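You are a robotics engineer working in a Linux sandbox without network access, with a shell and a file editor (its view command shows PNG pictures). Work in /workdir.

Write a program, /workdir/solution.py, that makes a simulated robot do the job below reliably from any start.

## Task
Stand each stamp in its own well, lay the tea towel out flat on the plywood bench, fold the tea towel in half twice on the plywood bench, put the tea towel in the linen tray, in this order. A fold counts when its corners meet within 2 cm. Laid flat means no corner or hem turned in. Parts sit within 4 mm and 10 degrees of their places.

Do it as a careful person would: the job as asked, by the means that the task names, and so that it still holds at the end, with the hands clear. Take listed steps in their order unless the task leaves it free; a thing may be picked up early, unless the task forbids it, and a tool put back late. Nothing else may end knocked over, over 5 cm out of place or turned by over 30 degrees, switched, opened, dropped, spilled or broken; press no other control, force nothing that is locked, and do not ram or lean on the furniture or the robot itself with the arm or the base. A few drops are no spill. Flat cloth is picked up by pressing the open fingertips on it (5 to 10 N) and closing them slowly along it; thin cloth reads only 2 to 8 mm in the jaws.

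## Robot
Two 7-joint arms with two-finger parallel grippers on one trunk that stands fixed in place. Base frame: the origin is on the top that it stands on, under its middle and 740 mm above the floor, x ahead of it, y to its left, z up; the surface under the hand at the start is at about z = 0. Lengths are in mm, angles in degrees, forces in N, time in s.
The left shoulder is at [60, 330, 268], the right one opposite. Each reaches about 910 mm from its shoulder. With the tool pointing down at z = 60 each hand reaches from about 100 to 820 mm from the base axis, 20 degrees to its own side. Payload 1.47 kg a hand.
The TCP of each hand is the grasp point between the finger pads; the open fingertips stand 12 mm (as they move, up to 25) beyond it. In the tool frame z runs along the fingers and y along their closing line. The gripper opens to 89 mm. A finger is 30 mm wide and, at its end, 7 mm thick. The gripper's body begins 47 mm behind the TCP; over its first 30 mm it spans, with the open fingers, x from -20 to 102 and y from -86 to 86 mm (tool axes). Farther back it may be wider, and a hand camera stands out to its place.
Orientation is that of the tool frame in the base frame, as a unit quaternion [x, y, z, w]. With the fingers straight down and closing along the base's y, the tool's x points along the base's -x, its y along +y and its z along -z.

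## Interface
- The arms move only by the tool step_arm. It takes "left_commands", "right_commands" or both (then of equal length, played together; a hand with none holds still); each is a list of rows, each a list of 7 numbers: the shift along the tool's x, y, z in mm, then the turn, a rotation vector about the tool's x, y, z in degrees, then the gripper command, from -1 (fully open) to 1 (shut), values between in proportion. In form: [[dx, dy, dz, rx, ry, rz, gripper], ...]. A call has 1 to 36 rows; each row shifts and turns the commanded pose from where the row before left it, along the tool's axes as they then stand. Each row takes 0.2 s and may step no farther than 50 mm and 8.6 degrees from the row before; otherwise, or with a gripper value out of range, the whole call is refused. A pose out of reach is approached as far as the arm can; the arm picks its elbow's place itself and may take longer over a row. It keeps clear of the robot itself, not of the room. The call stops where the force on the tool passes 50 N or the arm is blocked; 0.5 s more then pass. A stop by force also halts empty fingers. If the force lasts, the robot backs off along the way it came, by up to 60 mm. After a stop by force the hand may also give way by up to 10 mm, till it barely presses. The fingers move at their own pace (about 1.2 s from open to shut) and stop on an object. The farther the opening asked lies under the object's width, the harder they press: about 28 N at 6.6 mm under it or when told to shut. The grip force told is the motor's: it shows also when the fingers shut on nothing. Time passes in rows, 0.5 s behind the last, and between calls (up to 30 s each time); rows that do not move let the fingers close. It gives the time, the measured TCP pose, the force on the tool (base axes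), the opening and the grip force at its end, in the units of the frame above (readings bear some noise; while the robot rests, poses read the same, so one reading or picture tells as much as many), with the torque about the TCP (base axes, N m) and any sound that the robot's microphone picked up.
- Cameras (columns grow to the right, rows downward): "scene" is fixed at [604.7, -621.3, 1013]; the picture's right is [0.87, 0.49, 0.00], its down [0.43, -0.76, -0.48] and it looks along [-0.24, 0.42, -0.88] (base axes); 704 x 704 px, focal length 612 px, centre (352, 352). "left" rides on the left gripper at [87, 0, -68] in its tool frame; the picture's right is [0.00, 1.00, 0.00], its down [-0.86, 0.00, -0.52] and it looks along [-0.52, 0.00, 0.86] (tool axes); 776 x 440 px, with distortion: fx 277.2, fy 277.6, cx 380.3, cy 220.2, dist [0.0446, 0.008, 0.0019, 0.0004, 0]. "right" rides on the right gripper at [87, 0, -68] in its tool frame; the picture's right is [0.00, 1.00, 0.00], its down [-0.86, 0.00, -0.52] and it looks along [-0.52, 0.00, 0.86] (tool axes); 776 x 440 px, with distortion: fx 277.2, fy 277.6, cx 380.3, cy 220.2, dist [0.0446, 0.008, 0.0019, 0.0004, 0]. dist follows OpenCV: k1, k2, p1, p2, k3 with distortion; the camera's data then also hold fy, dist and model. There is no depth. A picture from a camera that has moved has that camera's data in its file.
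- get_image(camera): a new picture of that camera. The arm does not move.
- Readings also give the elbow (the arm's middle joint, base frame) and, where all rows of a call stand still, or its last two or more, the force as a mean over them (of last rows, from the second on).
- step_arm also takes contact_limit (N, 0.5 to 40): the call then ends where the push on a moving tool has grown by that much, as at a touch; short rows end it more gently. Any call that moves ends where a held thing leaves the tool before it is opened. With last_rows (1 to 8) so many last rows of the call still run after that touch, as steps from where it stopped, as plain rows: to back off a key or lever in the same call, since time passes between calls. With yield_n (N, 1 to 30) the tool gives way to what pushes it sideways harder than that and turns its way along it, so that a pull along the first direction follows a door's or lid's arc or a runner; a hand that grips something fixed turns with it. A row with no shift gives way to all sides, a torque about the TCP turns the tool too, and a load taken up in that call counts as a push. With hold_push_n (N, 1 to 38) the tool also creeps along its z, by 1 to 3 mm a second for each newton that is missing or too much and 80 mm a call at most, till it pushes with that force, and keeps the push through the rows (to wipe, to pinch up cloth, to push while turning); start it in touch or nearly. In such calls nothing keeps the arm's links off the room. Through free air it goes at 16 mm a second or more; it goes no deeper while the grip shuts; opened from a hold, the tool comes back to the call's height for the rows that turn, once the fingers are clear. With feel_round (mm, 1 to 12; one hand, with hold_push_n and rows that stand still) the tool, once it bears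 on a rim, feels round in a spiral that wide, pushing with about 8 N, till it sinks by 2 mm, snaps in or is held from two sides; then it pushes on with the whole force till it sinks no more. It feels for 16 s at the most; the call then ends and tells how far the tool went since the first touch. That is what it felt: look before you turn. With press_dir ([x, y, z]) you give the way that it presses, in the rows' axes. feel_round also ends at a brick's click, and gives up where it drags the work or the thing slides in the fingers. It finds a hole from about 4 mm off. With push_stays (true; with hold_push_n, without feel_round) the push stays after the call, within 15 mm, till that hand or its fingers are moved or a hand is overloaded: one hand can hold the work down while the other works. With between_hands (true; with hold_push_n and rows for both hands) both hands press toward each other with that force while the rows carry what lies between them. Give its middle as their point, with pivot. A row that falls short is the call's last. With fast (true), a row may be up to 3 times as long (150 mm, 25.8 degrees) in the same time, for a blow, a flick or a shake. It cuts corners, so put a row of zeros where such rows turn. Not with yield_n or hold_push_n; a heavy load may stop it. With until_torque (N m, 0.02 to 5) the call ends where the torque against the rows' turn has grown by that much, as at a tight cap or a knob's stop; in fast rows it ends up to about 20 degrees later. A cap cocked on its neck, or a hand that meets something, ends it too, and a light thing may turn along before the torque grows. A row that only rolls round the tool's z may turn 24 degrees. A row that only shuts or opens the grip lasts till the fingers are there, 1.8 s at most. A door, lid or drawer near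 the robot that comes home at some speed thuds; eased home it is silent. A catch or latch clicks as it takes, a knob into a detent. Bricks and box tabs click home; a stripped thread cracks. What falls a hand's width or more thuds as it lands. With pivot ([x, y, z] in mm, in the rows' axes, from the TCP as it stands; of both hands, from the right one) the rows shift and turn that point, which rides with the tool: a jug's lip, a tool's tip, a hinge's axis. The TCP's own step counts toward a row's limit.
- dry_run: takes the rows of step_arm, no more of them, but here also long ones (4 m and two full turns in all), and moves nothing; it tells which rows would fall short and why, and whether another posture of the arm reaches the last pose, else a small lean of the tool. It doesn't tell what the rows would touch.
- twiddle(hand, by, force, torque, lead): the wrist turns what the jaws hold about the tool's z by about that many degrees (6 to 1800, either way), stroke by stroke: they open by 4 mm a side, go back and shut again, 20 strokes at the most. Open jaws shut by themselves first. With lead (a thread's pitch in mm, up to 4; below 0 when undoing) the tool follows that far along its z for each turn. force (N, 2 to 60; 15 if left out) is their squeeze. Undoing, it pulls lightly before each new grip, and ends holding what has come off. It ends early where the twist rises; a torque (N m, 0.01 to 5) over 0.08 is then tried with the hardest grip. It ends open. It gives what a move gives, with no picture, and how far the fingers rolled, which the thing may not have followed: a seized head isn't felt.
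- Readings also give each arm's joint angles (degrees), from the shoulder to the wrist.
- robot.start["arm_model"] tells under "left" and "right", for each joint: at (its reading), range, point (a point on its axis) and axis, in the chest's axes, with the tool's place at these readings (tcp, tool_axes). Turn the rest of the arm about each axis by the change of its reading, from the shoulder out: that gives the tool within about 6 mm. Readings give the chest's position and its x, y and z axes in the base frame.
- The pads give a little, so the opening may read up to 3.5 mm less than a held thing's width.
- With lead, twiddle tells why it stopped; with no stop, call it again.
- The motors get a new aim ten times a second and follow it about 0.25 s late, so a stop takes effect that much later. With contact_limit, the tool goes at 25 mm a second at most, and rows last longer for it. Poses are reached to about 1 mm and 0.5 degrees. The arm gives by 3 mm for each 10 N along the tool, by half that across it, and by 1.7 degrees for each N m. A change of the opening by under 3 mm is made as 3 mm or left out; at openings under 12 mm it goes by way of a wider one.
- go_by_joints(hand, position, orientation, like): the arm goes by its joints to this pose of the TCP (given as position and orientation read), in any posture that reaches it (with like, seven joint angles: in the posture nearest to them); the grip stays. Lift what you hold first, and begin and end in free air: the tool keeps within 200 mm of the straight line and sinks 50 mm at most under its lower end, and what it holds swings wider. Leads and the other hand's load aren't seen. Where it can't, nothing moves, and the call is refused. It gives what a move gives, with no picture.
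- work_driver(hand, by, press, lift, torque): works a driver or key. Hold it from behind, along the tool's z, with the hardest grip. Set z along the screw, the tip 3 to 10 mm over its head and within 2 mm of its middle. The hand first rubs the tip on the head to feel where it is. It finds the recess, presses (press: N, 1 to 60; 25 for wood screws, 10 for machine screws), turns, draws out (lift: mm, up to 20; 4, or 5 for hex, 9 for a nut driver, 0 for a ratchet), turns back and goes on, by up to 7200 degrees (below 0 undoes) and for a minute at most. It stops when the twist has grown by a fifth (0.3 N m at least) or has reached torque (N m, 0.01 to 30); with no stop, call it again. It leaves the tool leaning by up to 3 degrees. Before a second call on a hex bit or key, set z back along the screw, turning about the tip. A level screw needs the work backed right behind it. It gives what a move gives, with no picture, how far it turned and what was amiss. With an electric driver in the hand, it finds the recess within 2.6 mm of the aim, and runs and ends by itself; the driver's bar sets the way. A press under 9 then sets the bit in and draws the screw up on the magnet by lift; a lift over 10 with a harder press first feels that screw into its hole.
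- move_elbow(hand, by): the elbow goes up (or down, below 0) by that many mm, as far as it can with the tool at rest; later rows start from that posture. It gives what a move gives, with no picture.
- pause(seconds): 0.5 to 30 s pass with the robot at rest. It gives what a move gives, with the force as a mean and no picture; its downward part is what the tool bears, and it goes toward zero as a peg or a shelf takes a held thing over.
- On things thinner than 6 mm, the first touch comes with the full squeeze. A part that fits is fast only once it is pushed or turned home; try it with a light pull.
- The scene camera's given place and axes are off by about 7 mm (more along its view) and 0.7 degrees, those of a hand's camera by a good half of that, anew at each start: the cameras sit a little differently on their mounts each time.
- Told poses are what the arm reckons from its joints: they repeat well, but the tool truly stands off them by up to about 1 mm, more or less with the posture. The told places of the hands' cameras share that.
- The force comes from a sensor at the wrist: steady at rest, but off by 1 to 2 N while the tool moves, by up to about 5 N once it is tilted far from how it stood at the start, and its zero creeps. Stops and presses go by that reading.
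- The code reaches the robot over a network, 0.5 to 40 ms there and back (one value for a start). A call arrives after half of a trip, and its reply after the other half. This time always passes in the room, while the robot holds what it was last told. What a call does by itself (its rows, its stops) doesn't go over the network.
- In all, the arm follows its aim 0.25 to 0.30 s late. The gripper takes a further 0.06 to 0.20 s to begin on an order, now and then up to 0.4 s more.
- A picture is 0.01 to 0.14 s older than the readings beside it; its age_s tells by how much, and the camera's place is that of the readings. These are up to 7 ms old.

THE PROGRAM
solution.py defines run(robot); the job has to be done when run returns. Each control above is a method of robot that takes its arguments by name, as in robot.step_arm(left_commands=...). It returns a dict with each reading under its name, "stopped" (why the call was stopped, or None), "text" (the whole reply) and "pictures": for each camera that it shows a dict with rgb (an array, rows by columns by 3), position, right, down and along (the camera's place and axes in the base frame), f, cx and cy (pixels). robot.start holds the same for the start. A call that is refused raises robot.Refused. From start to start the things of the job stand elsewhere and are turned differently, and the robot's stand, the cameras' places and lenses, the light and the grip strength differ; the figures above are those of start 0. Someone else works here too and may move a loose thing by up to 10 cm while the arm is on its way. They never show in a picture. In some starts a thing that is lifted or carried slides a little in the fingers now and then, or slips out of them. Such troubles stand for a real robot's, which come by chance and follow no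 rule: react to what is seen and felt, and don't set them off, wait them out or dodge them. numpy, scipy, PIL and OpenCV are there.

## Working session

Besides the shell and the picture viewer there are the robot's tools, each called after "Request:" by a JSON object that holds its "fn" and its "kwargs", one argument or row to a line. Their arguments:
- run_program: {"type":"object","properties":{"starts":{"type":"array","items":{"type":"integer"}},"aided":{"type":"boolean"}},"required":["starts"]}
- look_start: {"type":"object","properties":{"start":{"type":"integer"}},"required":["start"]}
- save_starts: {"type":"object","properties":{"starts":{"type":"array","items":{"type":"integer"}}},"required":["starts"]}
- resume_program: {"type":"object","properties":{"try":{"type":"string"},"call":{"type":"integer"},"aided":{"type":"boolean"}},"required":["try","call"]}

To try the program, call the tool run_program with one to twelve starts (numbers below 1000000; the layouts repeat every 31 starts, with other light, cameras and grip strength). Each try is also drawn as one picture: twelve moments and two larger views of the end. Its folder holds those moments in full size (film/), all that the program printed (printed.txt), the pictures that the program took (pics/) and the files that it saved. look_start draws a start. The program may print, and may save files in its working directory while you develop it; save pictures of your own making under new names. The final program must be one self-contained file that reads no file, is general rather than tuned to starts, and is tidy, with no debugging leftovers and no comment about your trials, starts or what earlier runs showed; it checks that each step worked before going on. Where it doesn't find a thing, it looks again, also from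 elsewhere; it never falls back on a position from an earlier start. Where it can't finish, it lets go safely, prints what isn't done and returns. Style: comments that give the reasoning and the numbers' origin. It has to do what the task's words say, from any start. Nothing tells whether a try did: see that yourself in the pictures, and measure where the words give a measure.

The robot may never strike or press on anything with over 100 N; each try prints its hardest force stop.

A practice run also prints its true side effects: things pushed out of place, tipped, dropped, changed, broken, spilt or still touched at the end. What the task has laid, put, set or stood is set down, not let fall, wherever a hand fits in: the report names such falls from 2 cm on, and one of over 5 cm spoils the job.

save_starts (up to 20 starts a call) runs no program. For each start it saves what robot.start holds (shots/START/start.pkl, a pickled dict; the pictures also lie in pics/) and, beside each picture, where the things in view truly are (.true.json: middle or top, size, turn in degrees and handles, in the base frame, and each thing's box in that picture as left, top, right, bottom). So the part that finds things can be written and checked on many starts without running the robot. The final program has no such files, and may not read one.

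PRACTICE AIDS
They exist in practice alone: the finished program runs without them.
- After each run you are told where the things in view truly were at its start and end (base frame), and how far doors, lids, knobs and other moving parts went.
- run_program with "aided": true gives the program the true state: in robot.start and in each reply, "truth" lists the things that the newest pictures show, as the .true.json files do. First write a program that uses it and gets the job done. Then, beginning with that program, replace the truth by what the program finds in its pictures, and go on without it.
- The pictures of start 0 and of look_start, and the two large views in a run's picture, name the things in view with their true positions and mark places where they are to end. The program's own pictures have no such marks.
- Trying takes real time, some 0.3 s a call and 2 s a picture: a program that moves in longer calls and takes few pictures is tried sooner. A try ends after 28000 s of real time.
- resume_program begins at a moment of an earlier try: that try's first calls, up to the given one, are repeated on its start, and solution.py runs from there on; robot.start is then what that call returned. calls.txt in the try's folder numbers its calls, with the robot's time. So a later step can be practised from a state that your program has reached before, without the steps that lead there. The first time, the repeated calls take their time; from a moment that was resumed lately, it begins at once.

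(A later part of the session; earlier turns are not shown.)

```bash
cd /workdir && cat src/70_towel.py
```

```text
# ---------------------------------------------------------------- seeing the towel

# The towel's own axes: u along its long hems, v along its short ones, from its middle. Both faces
# bear 7 by 5 shapes, and their colour steps on by one in a row and by three in a column.
TOWEL = np.array([438.0, 308.0])
CELLS = np.array([(column, row) for column in range(7) for row in range(5)])
PITCH = 57.0
SPOTS = (CELLS - [3, 2]) * PITCH
INKS = (CELLS @ [1, 3]) % 8
PRINT = np.column_stack([SPOTS, INKS])  # rows of a place and a colour, like these, are called marks
LAYER = 1.8                             # the cloth's thickness
INK_HUES = [(352, 15), (200, 240), (72, 149), (35, 72), (15, 35), (240, 298), (298, 352), (149, 200)]
INK_AREAS = np.array([450.0, 410, 290, 495, 435, 430, 320, 410])
FOLD_LOOP = 3.0                         # what the bend of a fold takes from each layer's length
FLAT = 15.0  # what a margin may fall short by: hems wave by 7 mm, and one that is turned in takes 20 or more
BENCH_MAP = Grid([30, -520], [760, 420], 1.5)


def disc(diameter):
    """A round kernel of that many mm on the bench's map."""
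    return cv2.getStructuringElement(cv2.MORPH_ELLIPSE, (int(diameter / BENCH_MAP.step) | 1,) * 2)


def find_shapes(image):
    """The print's shapes on the bench's map: rows of x, y, colour and the share of the shape that shows."""
    hue, saturation, value = cv2.split(cv2.cvtColor(image / 255, cv2.COLOR_RGB2HSV))
    saturation *= value > 0.2
    hue -= 3 * ramp(value, 0.96, 1.0) * (hue > 25) * (hue < 72)  # glare turns orange toward yellow
    ground = cv2.morphologyEx(saturation, cv2.MORPH_OPEN, disc(34))
    ink = saturation - ground
    # Half of a shape's strength marks its true border, however blurred the picture is.
    inked = (ink > 0.5 * cv2.dilate(ink, np.ones((7, 7)))) & (ink > 0.1) & (ground < 0.33)
    found = []
    for k, (low, high) in enumerate(INK_HUES):
        mask = cv2.morphologyEx(np.uint8(inked & ((hue - low) % 360 < (high - low) % 360)),
                                cv2.MORPH_OPEN, np.ones((3, 3)))
        count, labels, boxes, middles = cv2.connectedComponentsWithStats(mask)
        for i in range(1, count):
            column, row, width, height, area = boxes[i]
            share = area * BENCH_MAP.step ** 2 / INK_AREAS[k]
            patch = np.s_[row:row + height, column:column + width]
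            strength, light = (part[patch][labels[patch] == i].max() for part in (saturation, value))
            # Yellow and orange have to stand out from wood. Too bright a picture pales all colours by a third.
            least = (0.48 if k in (YELLOW, ORANGE) else 0.22) * (1 - ramp(light, 0.93, 0.99) / 3)
            if 0.2 < share < 1.9 and max(width, height) < 36 and strength > least:
                found.append((*BENCH_MAP.low + BENCH_MAP.step * middles[i, ::-1], k, share))
    return np.array(found).reshape(-1, 4)


def whole_shapes(view, layers):
    """The shapes that show fully, on top of that many layers of cloth."""
    shapes = find_shapes(BENCH_MAP.draw(view, view.rgb, layers * LAYER))
    return shapes[np.abs(shapes[:, 3] - 1.1) < 0.45]


def label_shapes(shapes):
    """Which shape lies in each cell of the print (-1: none), however the towel is crumpled.
    Cloth doesn't stretch, which rules readings out, and where it lies smooth, neighbours keep
    their spacing, which speaks for one. A beam search takes the shapes one by one."""
    shape, cell = np.nonzero(shapes[:, 2, None] == INKS)
    places, shares = shapes[shape, :2], np.minimum(shapes[shape, 3] + 0.2, 1)
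    apart = np.linalg.norm(places[:, None] - places, axis=-1)
    along = np.linalg.norm(SPOTS[cell][:, None] - SPOTS[cell], axis=-1)
    smooth = np.exp(-((apart - along) / 9) ** 2)
    gain = np.outer(shares, shares) * ((along < 60) * (0.3 + 0.7 * smooth) + (along // 20 == 3) * 0.5 * smooth)
    gain -= np.maximum(apart - 1.06 * along - 10, 0) / 8
    gain[along == 0] = -99
    gaps = np.linalg.norm(shapes[:, None, :2] - shapes[:, :2], axis=-1)
    order = [int(((gaps < 90) @ np.minimum(shapes[:, 3], 1)).argmax())]
    while len(order) < len(shapes):
        gap = gaps[order].min(0) / np.minimum(shapes[:, 3], 0.8)
        gap[order] = np.inf
        order.append(int(gap.argmin()))
    scores, chosen = np.zeros(1), np.zeros((1, len(shape)))
    for i in order:
        options = np.flatnonzero(shape == i)
        scores = np.column_stack([scores[:, None] + chosen @ gain[:, options] - 0.15, scores])
        beam, option = np.unravel_index(np.argsort(-scores, axis=None)[:1500], scores.shape)
        scores, chosen = scores[beam, option], chosen[beam]
        taken = option < len(options)
        chosen[taken, options[option[taken]]] = 1
    labels = np.full(len(CELLS), -1)
    labels[cell[chosen[0] > 0]] = shape[chosen[0] > 0]
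    return labels


class Sheet:
    """Where a smooth part of the towel lies; `face` is -1 where its other side is up."""

    def __init__(self, middle, yaw, face):
        self.middle, self.yaw, self.face = np.array(middle, float), yaw, face

    def point(self, own):
        return self.middle + turned(np.multiply(own, [1, self.face]), self.yaw)

    def own(self, points):
        return turned(points - self.middle, -self.yaw) * [1, self.face]


def sheet_through(own, places, face, weights=None):
    """The sheet that best brings points in the towel's own axes to these places."""
    weights = np.ones(len(own)) if weights is None else weights
    a, b = np.multiply(own, [1, face]) @ [1, 1j], np.asarray(places) @ [1, 1j]
    a0, b0 = np.average(a, weights=weights), np.average(b, weights=weights)
    yaw = np.degrees(np.angle((weights * (b - b0) * np.conj(a - a0)).sum()))
    return Sheet([b0.real, b0.imag] - turned([a0.real, a0.imag], yaw), yaw, face)


def pairs_of(sheet, marks, shapes, reach):
    """The marks that have a shape of their colour within reach of where the sheet has them:
    their own places, and those of the shapes."""
    gaps = np.linalg.norm(sheet.point(marks[:, :2])[:, None] - shapes[:, :2], axis=-1)
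    gaps[marks[:, 2, None] != shapes[:, 2]] = np.inf
    mark, shape = np.nonzero(gaps <= gaps.min(1, keepdims=True, initial=reach))
    return marks[mark, :2], shapes[shape, :2]


class Fit:
    """Marks on a picture's shapes, from a guess that may be 50 mm off: no colour comes twice within 160 mm."""

    def __init__(self, guess, marks, shapes):
        self.sheet = Sheet(guess.middle, guess.yaw, guess.face)
        self.own, self.places = pairs_of(guess, marks, shapes, 50)
        if len(self.own):
            self.sheet.middle += np.median(self.places - guess.point(self.own), 0)
        for reach in (20, 14):
            self.own, self.places = pairs_of(self.sheet, marks, shapes, reach)
            if len(self.own) > 1:
                self.sheet = sheet_through(self.own, self.places, guess.face)
        self.count = len(self.own)

    def points(self, own):
        """Cloth gives, so each point goes mainly by the shapes next to it."""
        return np.array([sheet_through(self.own, self.places, self.sheet.face,
                                       np.exp(-np.linalg.norm(self.own - point, axis=1) / 50)).point(point)
                         for point in own])


def search(marks, shapes, faces=(1, -1)):
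    """The best fit of the marks anywhere, tried from every two neighbours; None under four shapes."""
    shapes = shapes[shapes[:, 3] > 0.6]
    shape, mark = np.nonzero(shapes[:, 2, None] == marks[:, 2])
    places, own = shapes[shape, :2], marks[mark, :2]
    apart, along = (np.linalg.norm(p[:, None] - p, axis=-1) for p in (places, own))
    sheets = [sheet_through(own[two], places[two], face) for face in faces
              for two in np.argwhere(np.triu((np.abs(apart - along) < 7) & (along > 45) & (along < 90)))]
    best = max(sheets, key=lambda sheet: sum(len(pairs_of(sheet, marks, shapes, reach)[0]) for reach in (8, 16)),
               default=None)
    fit = best and Fit(best, marks, shapes)
    return fit if fit and fit.count > 3 else None


def overshoot(end, corners, shapes):
    """By how much the two corners of an end (corners, marks) will come down beside these places, going by a row
    of its shapes; None if that doesn't show."""
    sheet = sheet_through(end[0], corners, 1)
    own, places = pairs_of(sheet, end[1], shapes, 45)
    if len(own) < 2:
        return None
    line = end[0][0] - end[0][1]
    share = (own - end[0][1]) @ line / (line @ line)
    steady = 0.03 if len(own) > 3 else 1.0  # a short row tells little of a slope
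    rows = np.vstack([np.column_stack([share, 1 - share]), [steady, -steady]])
    return np.linalg.lstsq(rows, np.vstack([places - sheet.point(own), [0, 0]]), rcond=None)[0]


def hem_slide(views, corners, outward):
    """How far a hem has slid outward from one view to the next, near its first corner: on rays across it,
    the wood's warm tint begins where the cloth ends."""
    spots = corners[0] + np.outer(np.arange(30, 130, 10), unit(corners[1] - corners[0]))
    rays, ends = at_height(spots[:, None] + np.outer(np.arange(-14, 40), outward), 2 * LAYER), []
    for view in views:
        red, _, blue = cv2.split(sample(view.rgb, view.project(rays)))
        warmth = (red - blue) / (red + blue + 1)
        border = (warmth.min(1, keepdims=True) + 2 * np.median(warmth[:, -10:], 1, keepdims=True)) / 3
        ends.append((warmth < border)[:, ::-1].argmax(1))
    return float(np.median(ends[0] - ends[1]))


class Pattern:
    """The marks and corners of the towel as it lies flat, with x toward the far hem and y to the left.
    Woven cloth is never quite true: its corners lie up to 10 mm off where the shapes next to them say."""

    def __init__(self, seen, far, near):
        self.sheet = Sheet((far + near).mean(0) / 2, bearing((far - near).sum(0)), 1)
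        self.marks = np.column_stack([np.round(self.sheet.own(seen.places) / PITCH) * PITCH, INKS])
        self.far, self.near = np.split(rectangle(*TOWEL)[[0, 3, 1, 2]], 2)  # the left corner comes first
        self.fold = np.zeros(2)
        self.measure(seen)

    def part(self, columns, rows):
        """The marks from one column to another and from one row to another, counted from the middle."""
        steps = np.round(self.marks[:, :2] / PITCH)
        low, high = np.transpose([columns, rows])
        return self.marks[((steps >= low) & (steps <= high)).all(1)]

    def measure(self, seen):
        """Measure the corners against the shapes next to them. Returns where the far and the near ones lie."""
        found = []
        for end, columns in ((self.far, (2, 3)), (self.near, (-3, -2))):
            fit = Fit(self.sheet, self.part(columns, (-2, 2)), seen.shapes)
            if fit.count < 6:
                raise Trouble("the tea towel is no longer where it was")
            for corner, guess in zip(end, fit.points(end)):
                outline = seen.corner(guess, *turned(np.diag(np.sign(corner)), fit.sheet.yaw))
                corner += np.clip(turned(outline - guess, -fit.sheet.yaw), -8, 8)
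            found.append(fit.points(end))
        return found

    def measure_fold(self, seen, fit):
        """Where the first fold runs, at the left and at the right. The outline is read between the rows of
        shapes, which would notch it."""
        inward = -heading(fit.sheet.yaw)
        reaches = [[seen.reach(point, inward, 8.0) for point in fit.points([[40, side * 85], [40, side * 141]])]
                   for side in (1, -1)]
        self.fold = np.clip(40 - np.mean(reaches, 1), -12, 12) - FOLD_LOOP

    def folded_end(self, side, layer):
        """The left (0) or right (1) end of the once folded towel, on its upper (1) or its lower (-1) layer:
        the point midway between its two corners, which may differ, and the end of the fold."""
        far, near, fold = self.far[side], self.near[side], self.fold[side]
        return np.array([[fold + layer * (far - near)[0] / 2, (far if layer > 0 else near)[1]],
                         [fold + layer * FOLD_LOOP, (far + near)[1] / 2]])


class Sighting:
    """What one picture shows of the towel, outside some boxes that hold other things."""

    def __init__(self, view, boxes, layers=1):
        self.image = BENCH_MAP.draw(view, view.rgb, layers * LAYER)
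        self.hidden = ~view.shows(at_height(BENCH_MAP.xy, 0.0))
        shapes = find_shapes(self.image)
        self.shapes = shapes[np.min([box_distance(shapes[:, :2], box) for box in boxes], 0) > 5]
        labels = label_shapes(self.shapes) if len(self.shapes) else np.full(len(CELLS), -1)
        self.known = labels >= 0
        if self.known.sum() < 4:
            raise Trouble("the tea towel isn't in sight")
        self.places = self.shapes[labels, :2]
        self.shares = self.shapes[labels, 3] * self.known
        faint = np.flatnonzero(self.shares < 0.6)
        for cell in faint if len(faint) < 3 else []:  # glare can take a shape that its neighbours vouch for
            sheet = self.patch(*CELLS[cell])
            if sheet:
                self.places[cell], self.shares[cell] = sheet.point(SPOTS[cell]), 1.0
        # The colour cast varies, so tints are measured from the cloth's own in this very picture.
        tint = self.image / (self.image.sum(-1, keepdims=True) + 1)
        tint -= np.median(BENCH_MAP.read(tint, self.places[self.known, None] + ring(8, 24, 24)), (0, 1))
        self.tinge, self.warmth = np.linalg.norm(tint, axis=-1), tint @ [1, 0, -1]

    def trace(self, front, boxes):
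        """The towel's outline: the pale patch round the print, short of the bench's front edge."""
        light = self.image.max(-1)
        other = self.hidden | (BENCH_MAP.xy[..., 0] > front - 4) | (light < 0.45 * np.median(light[~self.hidden]))
        for box in boxes:
            other |= box_distance(BENCH_MAP.xy, box) < 2
        cells = (self.places[self.known] - BENCH_MAP.low) / BENCH_MAP.step
        blank = np.ones(light.shape, np.uint8)
        blank[tuple(np.int32(cells).T)] = 0
        away = cv2.distanceTransform(blank, cv2.DIST_L2, 5) * BENCH_MAP.step  # from the nearest shape
        # Sheen makes the wood pale in places, so each part of the hem is held against the wood next to it.
        bare = np.float32((away > 70) & ~other)
        wood, weight = (cv2.GaussianBlur(np.float32(part), (0, 0), 16) for part in (self.tinge * bare, bare))
        woodiness = self.tinge / np.maximum((wood + 0.002 * np.median(self.tinge[bare > 0])) / (weight + 0.002), 0.012)
        other |= (woodiness > 0.65) | (away > 100)
        sure = cv2.morphologyEx(np.uint8((woodiness < 0.25) & (away < 70) & ~other), cv2.MORPH_OPEN, disc(7))
        # Between the sure parts, the sharpest edge decides.
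        pale = np.uint8(cv2.watershed(np.uint8(self.image), np.int32(sure + 2 * other)) == 1)
        border = max(cv2.findContours(pale, cv2.RETR_EXTERNAL, cv2.CHAIN_APPROX_SIMPLE)[0],
                     key=lambda line: sum(cv2.pointPolygonTest(line, cell[::-1].copy(), False) > 0 for cell in cells))
        cloth = cv2.drawContours(np.zeros(pale.shape, np.float32), [border], 0, 1.0, cv2.FILLED)
        self.cloth = (cloth + cv2.dilate(cloth, np.ones((3, 3)))) / 2  # the watershed's line is half cloth
        points = BENCH_MAP.low + BENCH_MAP.step * border[:, 0, ::-1]
        middle, _, yaw = cv2.minAreaRect(np.float32(points))
        yaw = nearest(yaw, 0, 90)
        self.box = np.array(middle), yaw, np.ptp(turned(points, -yaw), axis=0)
        self.overhangs = points[:, 0].max() > front - 8
        self.whole = not (self.hidden & (cv2.dilate(cloth, disc(12)) > 0)).any()
        return self

    def front_edge(self, beyond):
        """The x at which the wood's warm tint drops most, all along the bench."""
        warmth = self.warmth[:, ~self.hidden[BENCH_MAP.xy[:, 0, 0] > beyond].any(0)]
        drop = np.percentile(cv2.blur(warmth[:-6] - warmth[6:], (1, 5)), 60, axis=1)
        ahead = BENCH_MAP.xy[3:-3, 0, 0]
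        return float(ahead[(drop * (ahead > beyond)).argmax()])

    def reach(self, point, direction, half=10.0):
        """How far the cloth goes on from a point, on a strip to both sides of a ray."""
        steps = np.arange(-24.5, 70)
        strip = point + steps[:, None, None] * direction + np.linspace(-half, half, 7)[:, None] * turned(direction, 90)
        return float(np.percentile(BENCH_MAP.read(self.cloth, strip).sum(0), 65)) - 25

    def corner(self, guess, u, v):
        """The outline's corner near a guess; u and v point outward along its two hems."""
        inner = guess - 20 * (u + v)
        for way in (u, v, u, v):
            inner = inner + way * (self.reach(inner, way) - 20)
        corner = inner + 20 * (u + v)
        for way, other in ((u, v), (v, u)) * 2:  # hems are wavy, so each is followed into the corner
            near, far = (self.reach(corner - 20 * way - off * other, way, 5.0) - 20 for off in (10, 25))
            corner = corner + way * (near + np.clip(near - far, -8, 8) * 10 / 15)
        return corner

    def hem(self, column):
        """The two corners beyond a border column, the left one first; None unless both lie flat."""
        if max(self.lack(column, row) for row in (0, 4)) > FLAT:
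            return None
        corners = []
        for row in (0, 4):
            sheet, signs = self.patch(column, row), np.sign(SPOTS[5 * column + row])
            u, v = (sheet.point(signs * axis) - sheet.middle for axis in np.eye(2))
            corners.append(self.corner(sheet.point(signs * TOWEL / 2), u, v))
        return np.array(sorted(corners, key=lambda corner: -corner[1]))

    def patch(self, column, row):
        """The sheet through the shapes round a cell, if they lie smooth; else None."""
        cells = (np.abs(CELLS - [column, row]).max(1) <= 1) & (self.shares > 0.6)
        if cells.sum() < 3 or np.ptp(CELLS[cells], axis=0).min() == 0:
            return None
        own, places = SPOTS[cells], self.places[cells]
        error, sheet = min(((np.linalg.norm(sheet.point(own) - places, axis=1).max(), sheet) for sheet in
                            (sheet_through(own, places, face) for face in (1, -1))), key=lambda pair: pair[0])
        return sheet if error < 9 else None

    def lack(self, column, row):
        """By how much the margin outside a shape at the border falls short of its full width."""
        sheet, cell = self.patch(column, row), 5 * column + row
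        if sheet is None or self.shares[cell] < 0.6:
            return np.inf
        margin = (TOWEL / 2 - np.abs(SPOTS[cell])) * np.sign(SPOTS[cell]) * [column in (0, 6), row in (0, 4)]
        ways = [way for way in (margin, margin * [1, 0], margin * [0, 1]) if way.any()]
        return max(np.linalg.norm(way) - self.reach(self.places[cell], unit(sheet.point(way) - sheet.middle),
                                                    2.0 if way.all() else 10.0) for way in ways)

    def flatness(self):
        """The worst fault of a towel that should lie flat, in mm: of a margin, or of the print's spacing."""
        if self.shares.min() < 0.6:
            return np.inf
        places = self.places.reshape(7, 5, 2)
        steps = np.concatenate([np.linalg.norm(np.diff(places, axis=axis), axis=-1).ravel() for axis in (0, 1)])
        return max(PITCH - steps.min(),
                   *[self.lack(*cell) for cell in CELLS if cell[0] in (0, 6) or cell[1] in (0, 4)])


TRAY_SIZE, TRAY_RIM, TRAY_FLOOR = (285.0, 215.0), 25.0, 4.0


def spot_tray(view, around, span):
    """The tray's box within `span` mm of a place, and how clearly it shows: white within its rim,
    wood outside."""
    grid = Grid(np.subtract(around, span + 198), np.add(around, span + 199), 3.0)
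    red, _, blue = cv2.split(grid.draw(view, view.rgb, TRAY_RIM))
    warmth, lit = (red - blue) / (red + blue + 1), np.maximum(red, blue) > 75
    pale, wood = np.percentile(warmth[lit], [15, 85])  # whatever the colour cast, wood is the warmer
    white = np.float32((1 - 2 * ramp((warmth - pale) / (wood - pale), 0.35, 0.7)) * lit)
    cells = np.stack(np.mgrid[-66:67, -66:67], -1) * grid.step

    def likeness(yaw):
        outside = box_distance(cells, ([0, 0], yaw, TRAY_SIZE))
        pattern = np.float32(np.clip(-outside / 3, -1, 1) * np.where(np.abs(outside) < 15, 1, 0.1 * (outside < 0)))
        score = cv2.matchTemplate(white, pattern, cv2.TM_CCORR) / np.abs(pattern).sum()
        row, column = np.unravel_index(score.argmax(), score.shape)
        return float(score.max()), tuple(grid.xy[row + 66, column + 66]), yaw

    best = max(likeness(yaw) for yaw in range(-90, 90, 5))
    score, middle, yaw = max(likeness(best[2] + turn) for turn in range(-3, 4))
    return (np.array(middle), yaw, TRAY_SIZE), score
```

```bash
cd /workdir && cat src/75_cloth.py src/90_main.py src/05_debug.py; cat bx.sh build.sh
```

```text
# ---------------------------------------------------------------- the hands on cloth

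SIDE = {LEFT: 1, RIGHT: -1}
JAWS_OUT = 24.0  # from the bench's edge to the middle of the jaws that take a corner: half a finger and 9 mm
PARKED = {LEFT: pose([400, 220, 300], -240, WIDE), RIGHT: pose([380, -430, 380], -200, WIDE)}


def pair_at(middle, deg, span):
    return middle + np.outer([0.5, -0.5], span * heading(deg))


def corner_pose(hand, place, z, lean, roll=0.0, tilt=0.0, turn=0.0):
    """A shut hand that leans in from its own side, to hold a corner by its two faces. At roll 0 one finger
    lies above the other; at roll 90 the cloth hangs straight down from them. The tilt swings the hand's
    top ahead, and the turn is about the vertical."""
    yaw = -180 - SIDE[hand] * roll
    axes = (spin([0, 0, turn]) @ spin([0, tilt, 0]) @ spin([-SIDE[hand] * lean, 0, 0])
            @ tool_axes(pose([0, 0, 0], yaw, 0)))
    return pose_of(at_height(place, z) - TIP * axes[:, 2], axes, yaw + turn, 0.0)


def opened(p, opening):
    """A leaning pose at another opening, with the lower fingertip still where it was."""
    axes = tool_axes(p)
    shift = [0, np.sign(axes[2, 1]) * (opening - p[6]) / 2, finger_length(p[6]) - finger_length(opening)]
    return changed(p + [*axes @ shift, 0, 0, 0, 0], opening=opening)


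def share_out(pair, end):
    """Which hand takes which of two points, with which yaw, so that they can go on to lie side by side
    round `end`. The cameras face away from each other, unless there is room for one between the hands."""
    span, options = np.linalg.norm(pair[0] - pair[1]), []
    for left, right in (pair, pair[::-1]):
        points, bar = {LEFT: left, RIGHT: right}, bearing(left - right)
        turn = nearest(90 - bar, 0)
        for inward in (None, LEFT, RIGHT) if span > 215 else (None,):
            cost, yaws = abs(turn) / 60 + max(abs(turn) - 125, 0) + 0.2 * bool(inward), {}
            for hand, point in points.items():
                first, last = easy_yaw(hand, point), easy_yaw(hand, end + [0, SIDE[hand] * span / 2])
                yaws[hand] = nearest(bar + 180 * ((hand == LEFT) != (hand == inward)), (first + last - turn) / 2)
                wrist = max(abs(yaws[hand] - first), abs(yaws[hand] + turn - last))
                lean = tip_pose(hand, at_height(point, 0.0), yaws[hand], 0, level=True)[4]
                cost += max(wrist - 155, 0) + wrist / 200 + abs(lean) / 8
            options.append((cost, points, yaws))
    return min(options, key=lambda option: option[0])[1:]


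class Cloth:
    """Three ways to move cloth: slide it under open fingertips, pinch up a ridge of it, or take two corners
    by their faces. Only the last leaves the hems as they are, and it needs them to stick out over an edge."""

    def __init__(self, arms):
        self.arms, self.yaws, self.bar, self.by_corners = arms, {}, 0.0, False

    def tips(self):
        return np.array([self.arms.tip(hand)[:2] for hand in SIDE])

    def span(self):
        return np.linalg.norm(np.subtract(*self.tips()))

    @staticmethod
    def way_up(hand, start):
        """Poses that lead off the cloth, then up and away from the robot, where the elbows have room."""
        x, y, z = changed(start, back=-TIP)[:3]
        return [changed(start, up=30 * (z < 30))] + [
            tip_pose(hand, np.array([max(x, ahead), y, max(z, height)]), start[3], start[6])
            for ahead, height in ((200, 90), (360, 190))]

    def park(self, hands):
        """Out of the way; one after the other where one stands ahead of the other. A long way to the left would
        take the elbow to the wall, so that is gone by the joints."""
        hands = [hand for hand in hands if np.abs(self.arms.pose(hand) - PARKED[hand])[:6].max() > 10]
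        ways = {hand: self.way_up(hand, self.arms.pose(hand)) + [PARKED[hand]] for hand in hands}
        long = [hand for hand in hands if self.arms.wound(hand)
                or hand == LEFT and ((PARKED[hand] - ways[hand][0])[[1, 3]] * [1 / 6, -1]).max() > 65]
        if len(hands) > 1 and not long and np.subtract(*self.tips())[1] > 180:
            return self.arms.go(ways)
        for hand in sorted(hands, key=lambda one: -ways[one][0][0] - 60 * (one in long)):
            if hand in long:
                self.arms.go({hand: [changed(ways[hand][0], z=max(ways[hand][0][2], 180))] if self.arms.wound(hand)
                             else ways[hand][:-1]})
                self.arms.unwind(hand, PARKED[hand])
                ways[hand] = [PARKED[hand]]
            self.arms.go({hand: ways[hand]})

    def hover(self, grips):
        """Bring the hands to 30 mm above these poses, the one nearer to the robot first."""
        self.park([hand for hand in SIDE if hand not in grips or len(grips) > 1])
        for hand in sorted(grips, key=lambda one: grips[one][0]):
            self.arms.go({hand: self.way_up(hand, grips[hand])[::-1]})
            self.arms.raise_elbow(hand)

    def has_moved(self, hand, marks, layers):
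        """Whether most shapes in a hovering hand's view are no longer where they were last seen."""
        shapes = whole_shapes(self.arms.look(hand), layers)
        stayed, near = (len(pairs_of(Sheet([0, 0], 0, 1), marks, shapes, reach)[0]) for reach in (16, 80))
        tw("hover", marks=marks, layers=layers, mount=self.arms.mount[hand]); note("EXP hover", stayed, near, len(shapes))  #DBG
        return stayed < near / 2 and near > 2

    def press(self, grips, force):
        self.arms.move({hand: [changed(grip, up=2)] for hand, grip in grips.items()}, 6.0, contact_limit=force - 1)
        self.arms.step({hand: [self.arms.pose(hand)] * 4 for hand in grips}, hold_push_n=force)

    def check_hold(self, hands):
        note("EXP hold", [self.arms.width(hand) for hand in hands])  #DBG
        if min(self.arms.width(hand) for hand in hands) < 1.0:  # one layer reads 1.5 mm at the least
            raise Trouble("the fingers didn't get hold of the tea towel")

    # ---- sliding

    def slide(self, points, yaw, opening, layers, legs, marks, force=5):
        """Press on the cloth and slide it, by legs of a shift, a turn about the points' middle and a pull apart.
        Cloth holds to the pads better than to the wood, so 5 N do. Without a yaw each hand takes its easiest."""
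        middle = np.mean(list(points.values()), 0)

        def poses(motion):
            return {hand: tip_pose(
                hand, at_height(middle + motion[:2] + turned(point - middle + motion[3] / 2 * unit(point - middle), motion[2]),
                                layers * LAYER + finger_length(opening) - TIP - 2),
                easy_yaw(hand, point) if yaw is None else yaw + motion[2], opening, level=True) for hand, point in points.items()}

        done = np.zeros(4)
        grips = poses(done)
        self.hover(grips)
        if self.has_moved(next(iter(points)), marks, layers):
            raise Trouble("the tea towel is no longer where it was")
        self.press(grips, force)
        deeper = {hand: self.arms.pose(hand)[2] - grips[hand][2] for hand in points}
        for leg in np.array(legs, float):
            rows = int(np.clip(max(np.linalg.norm(leg[:2]) / 6, abs(leg[2]) / 5, leg[3] / 2), 2, 32))
            stations = [poses(done + leg * min(row / rows, 1)) for row in range(1, rows + 3)]
            ended = self.arms.step({hand: [changed(station[hand], up=deeper[hand]) for station in stations]
                                    for hand in points}, hold_push_n=force)
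            if ended:
                raise Trouble(ended)
            done += leg
            for hand in points:
                deeper[hand] = self.arms.pose(hand)[2] - stations[-1][hand][2]
                if leg[2]:
                    self.arms.raise_elbow(hand)
        self.arms.move({hand: [changed(self.arms.pose(hand), up=32)] for hand in points}, 10.0)

    # ---- by ridges

    def take_ridges(self, points, yaws):
        """Gather 45 mm of cloth into a ridge, pressing with 7 N; that works anywhere on the towel."""
        grips = {hand: tip_pose(hand, at_height(points[hand], 0.0), yaws[hand], 45, level=True) for hand in points}
        self.hover(grips)
        self.press(grips, 7)
        self.yaws, self.bar = dict(yaws), bearing(np.subtract(*self.tips()))
        self.arms.grip({hand: 0.0 for hand in points}, hold_push_n=7)
        self.check_hold(points)

    def lead(self, stations, step=20.0, **options):
        """Lead two ridges through stations of both places and heights. The hands turn with the line between them."""
        paths = {hand: [] for hand in SIDE}
        for places, z in stations:
            turn = nearest(bearing(places[0] - places[1]) - self.bar, 0)
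            self.bar += turn
            for hand, tip in zip(SIDE, at_height(places, z)):
                self.yaws[hand] += turn
                paths[hand].append(tip_pose(hand, tip, self.yaws[hand], 0.0))
        if options:
            self.arms.move(paths, step, **options)
        else:
            self.arms.go(paths, step)

    def drop_ridges(self):
        self.arms.step({hand: [changed(self.arms.pose(hand), opening=opening) for opening in (10, 20, 30, 30, 30)]
                        for hand in self.yaws})
        self.arms.move({hand: [changed(self.arms.pose(hand), up=30)] for hand in self.yaws}, 10.0)
        self.yaws = {}

    # ---- by corners

    def reach_out(self, corners):
        """Hands above and outside two corners. From there the cameras look back at the towel."""
        self.arms.go({hand: [changed(self.arms.pose(hand), z=max(self.arms.pose(hand)[2], 130)),
                             tip_pose(hand, at_height(corner + [-50, 70 * SIDE[hand]], 130.0), -180, 75, [0, 25 * SIDE[hand]])]
                      for hand, corner in zip(SIDE, corners)}, 30.0)

    def take_corners(self, front, sides, bite):
        """The open jaws go down beside two corners that stick out over the bench's edge, then in round them.
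        The lower finger, from 46 mm down, scoops up a corner that droops; the upper one shuts on it."""
        def through(x, *stations):
            return {hand: [opened(corner_pose(hand, [x, y + SIDE[hand] * out], z, 55), opening)
                           for out, z, opening in stations] for hand, y in zip(SIDE, sides)}

        for x in front + JAWS_OUT + np.array([0, 5]):
            self.arms.go(through(x, (20, 45, 75)), 30.0)
            if not self.arms.move(through(x, (20, -46, 75)), 12.0, contact_limit=6):
                break
            say("EXP met", x, self.arms.now["stopped"], self.tips(), self.arms.tip(LEFT)[2])  #DBG
        else:
            raise Trouble("a hand met the bench on its way to a corner")
        self.arms.go(through(x, (-bite, -46, 75)), 8.0)
        self.arms.move(through(x, (-bite, -12, 45), (-bite, -2, 22), (-bite, 0, 12), (-bite, 0, 0)), 4.0)
        self.arms.grip({hand: 0.0 for hand in SIDE})
        self.by_corners = True
        snap(self.arms, "held", "scene"); jaws(self.arms)  #DBG
        self.check_hold(SIDE)

    def carry(self, stations, step, **options):
        """Carry two corners through stations of both places, then the height and angles of corner_pose."""
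        rows = np.array([[*np.ravel(places), *rest, 0, 0, 0][:9] for places, *rest in stations], float)
        rows = np.vstack([rows[:1]] + [np.linspace(a, b, int(np.abs(b - a)[5:].sum() / 20) + 2)[1:]
                                       for a, b in zip(rows, rows[1:])])
        for hand in SIDE:
            self.arms.raise_elbow(hand)
        ended = self.arms.move({hand: [corner_pose(hand, row[2 * i:2 * i + 2], *row[4:]) for row in rows]
                                for i, hand in enumerate(SIDE)}, step, **options)
        if ended and not options:
            raise Trouble(ended)
        self.check_hold(SIDE)

    def drop_corners(self, opening, upright=False):
        """Open, and draw the hands off along their own length, so that nothing is dragged. From a lying hem only
        the upper fingers lift; an upright one tips over between fingers that part evenly."""
        ajar = {hand: changed(self.arms.pose(hand), opening=3) for hand in SIDE}
        self.arms.step({hand: [changed(p, opening=opening)] * 6 if upright else [opened(p, opening)] * 4
                        for hand, p in ajar.items()})
        self.by_corners = False
        self.arms.move({hand: [changed(self.arms.pose(hand), back=44)] for hand in SIDE}, 6.0)
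        for hand in SIDE:
            self.arms.raise_elbow(hand)
        ahead = np.clip(370 - self.tips()[:, 0].min(), 0, 80)  # room for the elbows
        self.arms.move({hand: [self.arms.pose(hand) + [ahead, 0, 70, 0, 0, 0, 0]] for hand in SIDE}, 20.0)

    # ---- after a mishap

    def give_up_hold(self, place):
        """Lower what is still held onto the bench round a place, open, and rise. A towel that hangs by one
        corner is 100 mm longer, so it first goes higher, to clear the front edge."""
        hands = list(SIDE) if self.by_corners else list(self.yaws)
        tips = np.array([self.arms.tip(hand) for hand in hands])
        if place is not None and any(self.arms.width(hand) > 1 for hand in hands) and tips[:, 2].max() > 55:
            top, ends = tips[:, 2].max(), tips[:, :2] - tips[:, :2].mean(0) + place
            top = min(top + 100, 530) if top > 250 else top
            for places, z in ((tips[:, :2], top), (ends + [130, 0], top), (ends + [60, 0], top / 2), (ends, 35)):
                self.arms.move({hand: [corner_pose(hand, point, z, 50, 80, -25 * ramp(z, 250, 450)) if self.by_corners
                                       else tip_pose(hand, at_height(point, z), self.arms.pose(hand)[3], 0.0)]
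                                for hand, point in zip(hands, places)}, 20.0)
        if hands:
            self.arms.grip({hand: 40.0 for hand in hands})
        self.yaws, self.by_corners = {}, False
        low = [hand for hand in SIDE if self.arms.tip(hand)[2] < 100]
        if low:
            self.arms.move({hand: [changed(self.arms.pose(hand), back=44),
                                   changed(self.arms.pose(hand), back=44, up=70)] for hand in low}, 15.0)


# ---------------------------------------------------------------- the whole job

def job(robot):
    arms, left_over = Arms(robot), []
    X.update(VAR.get(ident(robot), {}))  #DBG
    cloth, stamps = Cloth(arms), StampJob(arms)
    try:
        arms.go({hand: [PARKED[hand]] for hand in PARKED})
        if X.get("nostamps"): stamps.find_holder(); stamps.run = list  #DBG
        left_over += ["the %s stamp isn't in its well" % name for name in stamps.run()]
        fault = TowelJob(cloth, [stamps.board, stamps.holder.box]).run()
        left_over += [fault] if fault else []
    except Trouble as trouble:
        left_over.append("%s, and the steps after that" % trouble)
        cloth.give_up_hold(None)
    try:
        cloth.park(SIDE)
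    except Trouble as trouble:
        left_over.append("the hands aren't parked: %s" % trouble)
    print("Not done: " + "; ".join(left_over) if left_over else "Done.")
    note("END", left_over, arms.now["time"])  #DBG


def run(robot):
    robot = Spy(robot)  #DBG
    try: return job(robot)  #DBG
    except TimeoutError: return say("TIMEOUT")  #DBG
    finally: robot.save()  #DBG
    job(robot)
import pickle, time  #DBG
np.set_printoptions(precision=1, suppress=True, linewidth=200)  #DBG
LOG, NOTES, TRUTH = [], [], {}  #DBG
def note(*a): NOTES.append(" ".join(map(str, a)))  #DBG
def say(*a): note(*a); print(*a)  #DBG
def remember(**k): LOG[-1].update(k)  #DBG
def picture(arms, c): arms.robot.get_image(camera=c)  #DBG
def trace(arms, hands): note("     t", arms.now["time"], "#%d" % arms.robot.calls, *["%s%s w%s F%s E%s" % (h[0], np.round(arms.pose(h)[:6], 1).tolist(), arms.width(h), arms.force(h).tolist(), np.int32(arms.now[h + "_elbow"]).tolist()) for h in hands], arms.now["stopped"] or "")  #DBG
def compare(s):  #DBG
    t = TRUTH.get(NAMES[s.k] + " stamp")  #DBG
    if t: note("  truth", NAMES[s.k], s.point([-5.25 * (s.k == 2), 0, 26]) - t["centre"], t["tilt"], round(s.tilt), round(nearest(bearing(s.axes[:, 0]) - t["yaw"] - [0, 0, 30, 30, 90, 90, 90, -18][s.k], 0, SYMMETRY[s.k]), 1))  #DBG
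class Spy:  #DBG
    def __init__(self, r): self.r, self.start, self.Refused, self.calls, self.last = r, r.start, r.Refused, 0, r.start  #DBG
    def __getattr__(self, name):  #DBG
        def call(**k):  #DBG
            self.calls += 1  #DBG
            if self.last["time"] > X["until"]: raise TimeoutError  #DBG
            out = getattr(self.r, name)(**k)  #DBG
            if name == "get_image":  #DBG
                T = {t["name"]: t for t in out.get("truth") or []}  #DBG
                TRUTH.update(T)  #DBG
                pic = dict(out["pictures"][k["camera"]])  #DBG
                pic["rgb"] = cv2.imencode(".png", np.ascontiguousarray(pic["rgb"]), [cv2.IMWRITE_PNG_COMPRESSION, 1])[1]  #DBG
                LOG.append(dict(cam=k["camera"], pic=pic, truth=T, call=self.calls, now={a: b for a, b in self.last.items() if a not in ("pictures", "truth", "arm_model")}))  #DBG
                note("     pic", len(LOG) - 1, k["camera"])  #DBG
            elif name != "dry_run": self.last = out  #DBG
            return out  #DBG
        return call  #DBG
    def save(self):  #DBG
        pickle.dump(LOG, open("log.pkl", "wb")); open("notes.txt", "w").write("\n".join(NOTES) + "\n")  #DBG
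X = dict(shift1=(0, 0), shift2=(0, 0), aim2=0, until=1000)  #DBG
def tw(tag, **k):  #DBG
    t = TRUTH.get("tea towel"); remember(tag=tag, **k); note("  TRUTH", tag, t and (t["lies_open"], t["top_z"], np.int32(t["own_corners"]).tolist()))  #DBG
def snap(arms, tag, cam): picture(arms, cam); tw(tag)  #DBG
def gaps():  #DBG
    t = TRUTH.get("tea towel")  #DBG
    if t: c = np.array(t["own_corners"]); return [int(np.linalg.norm(c[i] - c[j])) for i, j in ((0, 1), (2, 3), (0, 3), (1, 2), (0, 2), (1, 3))]  #DBG
def I(a): return str(np.int32(np.round(a)).tolist()).replace(" ", "")  #DBG
def own4(): return np.array(TRUTH["tea towel"]["own_corners"] if "tea towel" in TRUTH else np.zeros((4, 3)), float)  #DBG
def arcs(job):  #DBG
    c = own4(); d = c[:, 0] - job.front; c[:, 0] = np.where((d > -3) & (c[:, 2] < 0), np.hypot(d, c[:, 2] - 1), d); return c  #DBG
def near_true(job, points, low=0):  #DBG
    c = arcs(job) + [job.front, 0, 0]; c[:, 0] += 999 * low * (c[:, 2] > 40); return np.array([c[np.linalg.norm(c[:, :2] - p, axis=1).argmin(), :2] for p in points])  #DBG
def order(job, far, near): c = own4(); X["order"] = [np.linalg.norm(c[:, :2] - p, axis=1).argmin() for p in (near[0], far[0], far[1], near[1])]  #DBG
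def jaws(arms):  #DBG
    for h in (LEFT, RIGHT): j = (own4() - arms.tip(h)) @ tool_axes(arms.pose(h)); note("EXP jaws", h[0], arms.width(h), I(j[np.linalg.norm(j, axis=1) < 70]))  #DBG
def report(job, tag, u, v):  #DBG
    c = (arcs(job) if tag == "F1" else own4())[X["order"]]; c = np.column_stack([c[:, :2] @ np.array([u, v]).T, c[:, 2]])  #DBG
    if tag == "F1": say("EXP F1 left", I(c[1] - c[0]), "right", I(c[2] - c[3]))  #DBG
    else: say("EXP", tag, "D", I(c[0] - c[1]), "A", I(c[2] - c[1]), "B", I(c[3] - c[1]), "MAX", gaps() and max(gaps()))  #DBG
def pair_error(points):  #DBG
    c = own4()[:, :2]; return [c[np.argsort(np.linalg.norm(c - p, axis=1))[:2]].mean(0) - p for p in points]  #DBG
#!/bin/sh
# bx.sh 'VAR dict'
cd /workdir; (cat src/*.py x2/ident.py; echo "VAR=$1") > solution.py; python3 -m py_compile solution.py
#!/bin/sh
# build.sh [final]
cd /workdir
if [ "$1" = final ]; then cat src/*.py | python3 -c "
import sys
out=[];dedent=None
for l in sys.stdin.read().split('\n'):
    if l.endswith('#DBG'): continue
    out.append(l)
print('\n'.join(out).rstrip())" > solution.py
else cat src/*.py > solution.py; fi
python3 -m py_compile solution.py && wc -l solution.py
```

```bash
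cd /workdir && cat r3.py r6.py r4.py dev.py f5.py; ls; ls runs | tail -30
```

```text
from q1 import *
import re
def V_(l): return View(l['pic'],l.get('mount',np.zeros(6)))
def T_(l): return np.array(l['truth']['tea towel']['own_corners'],float)
def prep(r,s):
    L=load(r,s);tags=[l.get('tag') for l in L]
    if 'folded' not in tags: return None
    a=tags.index('apex');f=tags.index('folded');S=[l for l in L[:a] if l.get('tag')=='S']
    b=[t for m in L for n_,t in m['truth'].items() if n_=='stamp board'][0];bc=np.array((b.get('centre') or b['top'])[:2]);F=bc[0]+199
    seens=[sight(L,l).trace(F,[(bc,0.0,BOARD_SIZE)]) for l in S[-2:]]
    return L,tags,a,f,S[-2:],seens,F
def row(view,sheet,marks,z):
    shapes=whole_shapes(view,z/LAYER);own,pl=pairs_of(sheet,marks,shapes,45)
    if len(own)<2: return None
    a=(own-own.mean(0))@[1,1j];b=(pl-pl.mean(0))@[1,1j];lam=abs((b*np.conj(a)).sum())/(abs(a)**2).sum()
    cam=view.position;h=cam[2]-(cam[2]-z)/lam
    return own,pl,cam[:2]+(pl-cam[:2])/lam,h
if __name__=='__main__':
  for s in (4,7,27,2,13,6,14,21):
    L,tags,a,f,S,seens,F=prep(35,s)
    pre=seens[0] if seens[0].flatness()<=FLAT and s!=2 else seens[1]
    column=max((0,6),key=lambda c:pre.places[5*c:5*c+5,0].mean());P=Pattern(pre,pre.hem(column),pre.hem(6-column))
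    post=seens[1];far,near=P.corners(post);old=P.far.copy(),P.near.copy()
    ideal=rectangle(*TOWEL)[[0,3,1,2]];new=[]
    for k,(cols,g) in enumerate((((2,3),far),((-3,-2),near))):
        fit=Fit(P.sheet,P.part(cols,(-2,2)),post.shapes)
        for i in range(2):
            c=ideal[2*k+i];u,v=[fit.sheet.point(np.sign(c)*ax)-fit.sheet.middle for ax in np.eye(2)]
            new.append(c+turned(post.corner(g[i],u,v)-fit.points([c])[0],-fit.sheet.yaw))
    new=np.array(new);print(s,'dev before',I(np.vstack(old)-ideal),'after',I(new-ideal))
    idx=[i for i in range(a,f) if tags[i]=='check'][-1];ap=L[idx-1];ck=L[idx]
    fin=T_(L[f]);tc=T_(ck);low=np.argsort(tc[:,2])[:2];low=low[np.argsort(-tc[low,1])];hi=np.array([1,0,3,2])[low]
    for name,(pf,pn) in (('old',old),('new',(new[:2],new[2:]))):
        g=sheet_through(pn,T_(ap)[low,:2],-1);fa=Fit(g,P.part((-3,-2),(-2,2)),whole_shapes(V_(ap),1));ca=fa.points(pn)
        fc=Fit(fa.sheet,P.part((-3,-3),(-2,2)),whole_shapes(V_(ck),1));cc=fc.points(pn)
        laid=sheet_through(pf,cc,1);own,pl,cor,h=row(V_(ck),laid,P.part((1,1),(-2,2)),5.4)
        top=sheet_through(own,cor,1);top0=sheet_through(own,pl,1)
        print('   ',name,'apex err',I(T_(ap)[low,:2]-ca),'check err',I(tc[low,:2]-cc),fc.count,'moved',I(tc[low,:2]-T_(ap)[low,:2]),'h %.0f'%h,'pred',I(top.point(pf)-cc),'raw',I(top0.point(pf)-cc),'med',I((cor-laid.point(own)).mean(0)),'FINAL',I(fin[hi,:2]-fin[low,:2]))
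from r3 import *
for r,S in ((34,(0,1,17,22,3,6,12,18)),):
  for s in S:
    L=load(r,s);tags=[l.get('tag') for l in L];f=tags.index('folded');
    ap=[i for i in range(f,len(L)) if tags[i]=='apex'][0];ck=ap+1
    ta,tc=T_(L[ap]),T_(L[ck]);low=np.sort(np.argsort(ta[:,2])[:2]);hi=np.sort(np.argsort(ta[:,2])[2:])
    txt=open('runs/%03d_start%d/notes.txt'%(r,s)).read().split('EXP F1seen',1)[1];m=np.array(eval(re.search(r'EXP apex \d+ (\S+)',txt).group(1)),float)
    b=[t for m_ in L for n_,t in m_['truth'].items() if n_=='stamp board'][0];F=(b.get('centre') or b['top'])[0]+199;m[:,0]+=F
    on=turned(unit(m[0]-m[1]),90)
    print(s,'true slid',(tc[low,:2].mean(0)-ta[low,:2].mean(0))@on,'seen',hem_slide([V_(L[ap]),V_(L[ck])],m,on),[hem_slide([V_(L[ap]),V_(l)],m,on) for l in L[ck+1:ck+3] if l['cam']=='left' and l.get('tag')=='laid'])
from r3 import *
for r,S in ((35,(4,7,27,2,13,6,14,21)),(34,(0,1,17,22,3,6,12,18))):
  for s in S:
    L=load(r,s);tags=[l.get('tag') for l in L];f=tags.index('folded');
    held=[i for i in range(f,len(L)) if tags[i]=='held'];ap=[i for i in range(f,len(L)) if tags[i]=='apex'][0];ck=ap+1;held=[i for i in held if i<ap][-1]
    end=[i for i in range(ck,len(L)) if tags[i] in('folded','F1')][0]
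    ta,tc,tf=T_(L[ap]),T_(L[ck]),T_(L[end]);low=np.sort(np.argsort(ta[:,2])[:2]);hi=np.sort(np.argsort(ta[:,2])[2:]);sg=np.array([1 if r==35 else -1,1])
    n=L[ck]['now'];R=Rotation.from_quat(n['left_orientation']).as_matrix();tip=np.array(n['left_position'])+TIP*R[:,2]
    txt=open('runs/%03d_start%d/notes.txt'%(r,s)).read().split('EXP F1seen',1)[1];m=re.search(r'EXP lay .*',txt).group(0)
    print(r,s,m[8:60].ljust(52),'lying moved',I((tc[low,:2].mean(0)-ta[low,:2].mean(0))*sg),I((tf[low,:2].mean(0)-tc[low,:2].mean(0))*sg),'held-lying at check',I((tc[hi,:2].mean(0)-tc[low,:2].mean(0))*sg),'z',I(tc[hi,2].mean()),'FINAL',I((tf[hi,:2].mean(0)-tf[low,:2].mean(0))*sg),'tip',I(tip))
import glob,pickle,time,json,os,sys
from mont import mont
for _f in sorted(glob.glob('/workdir/src/[0-8]*.py')): exec(compile(open(_f).read(),_f,'exec'),globals())
np.set_printoptions(precision=2,suppress=True,linewidth=200)
from tab import truth
S8=[2,3,4,6,8,9,18,20,25,28]
def log(s,r=8): return pickle.load(open(f'/workdir/runs/{r:03d}_start{s}/log.pkl','rb'))

def load(r,s):
    L=pickle.load(open(f'/workdir/runs/{r:03d}_start{s}/log.pkl','rb'))
    for l in L:
        if l['pic']['rgb'].ndim<3: l['pic']['rgb']=cv2.imdecode(l['pic']['rgb'],1)
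    return L
from fake import *
import traceback
V='-p' in sys.argv
G['say']=G['note']=(print if V else lambda *a:None)
W={}
def shapes_of(sheet,marks): return np.column_stack([sheet.point(marks[:,:2]),marks[:,2],np.ones(len(marks))*1.1])
class Seen:
    def __init__(s):
        s.shapes=W['shapes'].copy();s.places=s.shapes[:,:2];s.known=np.ones(len(s.places),bool);s.shares=s.shapes[:,3];c=W['out'];s.overhangs=c[:,0].max()>W['F']-8
        m,_,y=cv2.minAreaRect(np.float32(c));y=nearest(y,0,90);s.box=np.array(m),y,np.ptp(turned(c,-y),axis=0)
    def box_end(s,a): c=W['out'];c=c[np.argsort(-a*c[:,0])[:2]];return c[np.argsort(-c[:,1])]
    def hem(s,col): return s.box_end(1 if s.places[5*col,0]>s.places[17,0] else -1)
    def flatness(s): W['n']+=1;return 99 if W['n']<3 else 3
def put(sheet,marks,low,high): W['shapes']=shapes_of(sheet,marks);W['out']=sheet.point(np.array([low,[low[0],high[1]],high,[high[0],low[1]]],float))
sl=Cloth.slide
def slide(s,points,yaw,opening,layers,legs,marks,force=5):
    X['name']='slide%d'%layers;sl(s,points,yaw,opening,layers,legs,marks,force);m=np.mean(list(points.values()),0);d=np.sum(legs,0)
    W['shapes'][:,:2]=m+d[:2]+turned(W['shapes'][:,:2]-m,d[2]);W['out']=m+d[:2]+turned(W['out']-m,d[2])
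Cloth.slide=slide
TowelJob.look=lambda s,ahead=390.,layers=1:(s.look_down(LEFT,np.array([ahead,s.lane]),-270,480 if layers==1 else 430),Seen())[1]
def ft(s): s.look_down(RIGHT,W['tray'][0],-90);s.tray=(W['tray'][0]+s.tray_shift,*W['tray'][1:])
TowelJob.find_tray=ft
A.look=lambda s,h:None;A.force=lambda s,h:np.zeros(3)
G['whole_shapes']=lambda v,l:W['shapes'];G['snap']=lambda a,tag,c:tw_(tag);G['picture']=G['jaws']=G['order']=G['report']=lambda *a:None
Pattern.measure_fold=lambda s,a,b:None;G['pair_error']=lambda p:[0]
lo=TowelJob.fold
def lay(s,layers,lying,held):
    X['name']='lay%d'%layers;P=s.pattern;guess=sheet_through(lying[0],s.at(20,200),-1 if layers==1 else 1);g=Sheet(guess.middle+[5,12],guess.yaw+2,guess.face);top=sheet_through(held[0],g.point(lying[0]),1)
    W['shapes']=np.vstack([shapes_of(g,lying[1]),shapes_of(top,held[1])]);lo(s,layers,lying,held)
    if layers==1: put(top,P.part((1,3),(-2,2)),[0,-154],[219,154])
    else: put(top,P.part((1,3),(-2,-1)),[0,-154],[219,0])
    X['name']='after%d'%layers
TowelJob.fold=lay
def tw_(tag,**k):
    if tag=='low': X['name']='low';put(Sheet([W['F']+15-219,W['T'].lane],2,-1),PRINT,-TOWEL/2,TOWEL/2)
    if tag=='held': X['name']='held'
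    if tag=='overtray': X['name']='tray'
G['tw']=tw_
TowelJob.check_tray=lambda s:s.look_down(RIGHT,s.tray[0],-90,400);G['spot_tray']=lambda v,a,b:((a,0,TRAY_SIZE),.6)
sq=TowelJob.square_up
def squ(s,seen,far,near):
    X['name']='square';d=np.array([0,25]);r=sq(s,seen,far+d/2,near-d/2);X['name']='aftersq';return r
TowelJob.square_up=squ
st=A.step
def step(s,paths,**o):
    st(s,paths,**o)
    for h in paths: E.append(s.k[h].elbow*[1,SIDE[h],1])
A.step=step
for s in (range(31) if sys.argv[1]=='all' else map(int,sys.argv[1].split(','))):
    E=[];t=truth(s);b=np.array(t['stamp board']['centre'][:2]);a=A();tr=t['linen tray'];X['name']='start'
    T=TowelJob(Cloth(a),[(b,0.0,BOARD_SIZE),(b-[70,0],0.0,HOLDER_SIZE)]);W.update(T=T,n=0,F=b[0]+199,tray=(np.array((tr.get('top') or tr['centre'])[:2]),nearest(tr['yaw']+90,0,180),TRAY_SIZE));T.front=W['F']
    put(Sheet([W['F']-25-219,-70],6,1),PRINT,-TOWEL/2,TOWEL/2);X['rounds']=1
    print('start',s);r=T.run();T.cloth.park(SIDE);print('   ',r,'lane',int(T.lane),'shift',I(T.tray_shift),'rows',a.rowsn,'elbow x min',int(np.min(E,0)[0]),'y max',int(np.max(E,0)[1]),'wall',b[1]+355)
__pycache__
an10.py
an11.py
an12.py
an13.py
an14.py
an15.py
an16.py
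an17.py
an3.py
an5.py
an6.py
an7.py
an8.py
an9.py
br.sh
build.sh
bx.sh
cam.py
ctx.py
dev.py
e1.py
e2.py
e3.py
e4.py
e5.py
e6.py
e7.py
e8.py
e9.py
f1.py
f2.py
f3.py
f4.py
f5.py
fake.py
fit.py
fits.pkl
g1.py
g2.py
g3.py
g4.py
g5.py
ik.py
j1.py
k1.py
k2.py
k3.py
k4.py
k5.py
m10.py
m11.py
m12.py
m13.py
m6.py
m7.py
m8.py
m9.py
mk.py
mkr.py
mont.py
mounts.pkl
p1.py
p2.py
pics
q1.py
q2.py
q3.py
r1.py
r2.py
r3.py
r4.py
r5.py
r6.py
ref.npy
rel.py
runs
sh1.py
shots
show.py
solution.py
src
src_029
src_031
src_034
src_035
src_old
start0
t1.py
t10.py
t11.py
t12.py
t2.py
t3.py
t4.py
t5.py
t6.py
t7.py
t8.py
t9.py
tab.py
v
v1.py
v2.py
vf.py
vs.py
vt.py
vw.py
vw2.py
vy.py
vz.py
w1.py
x
x2
031_start4
031_start6
031_start7
031_start8
032_start0
033_start1
034_start0
034_start1
034_start10
034_start12
034_start17
034_start18
034_start22
034_start27
034_start3
034_start4
034_start6
034_start7
035_start13
035_start14
035_start18
035_start19
035_start2
035_start20
035_start21
035_start24
035_start27
035_start4
035_start6
035_start7
```

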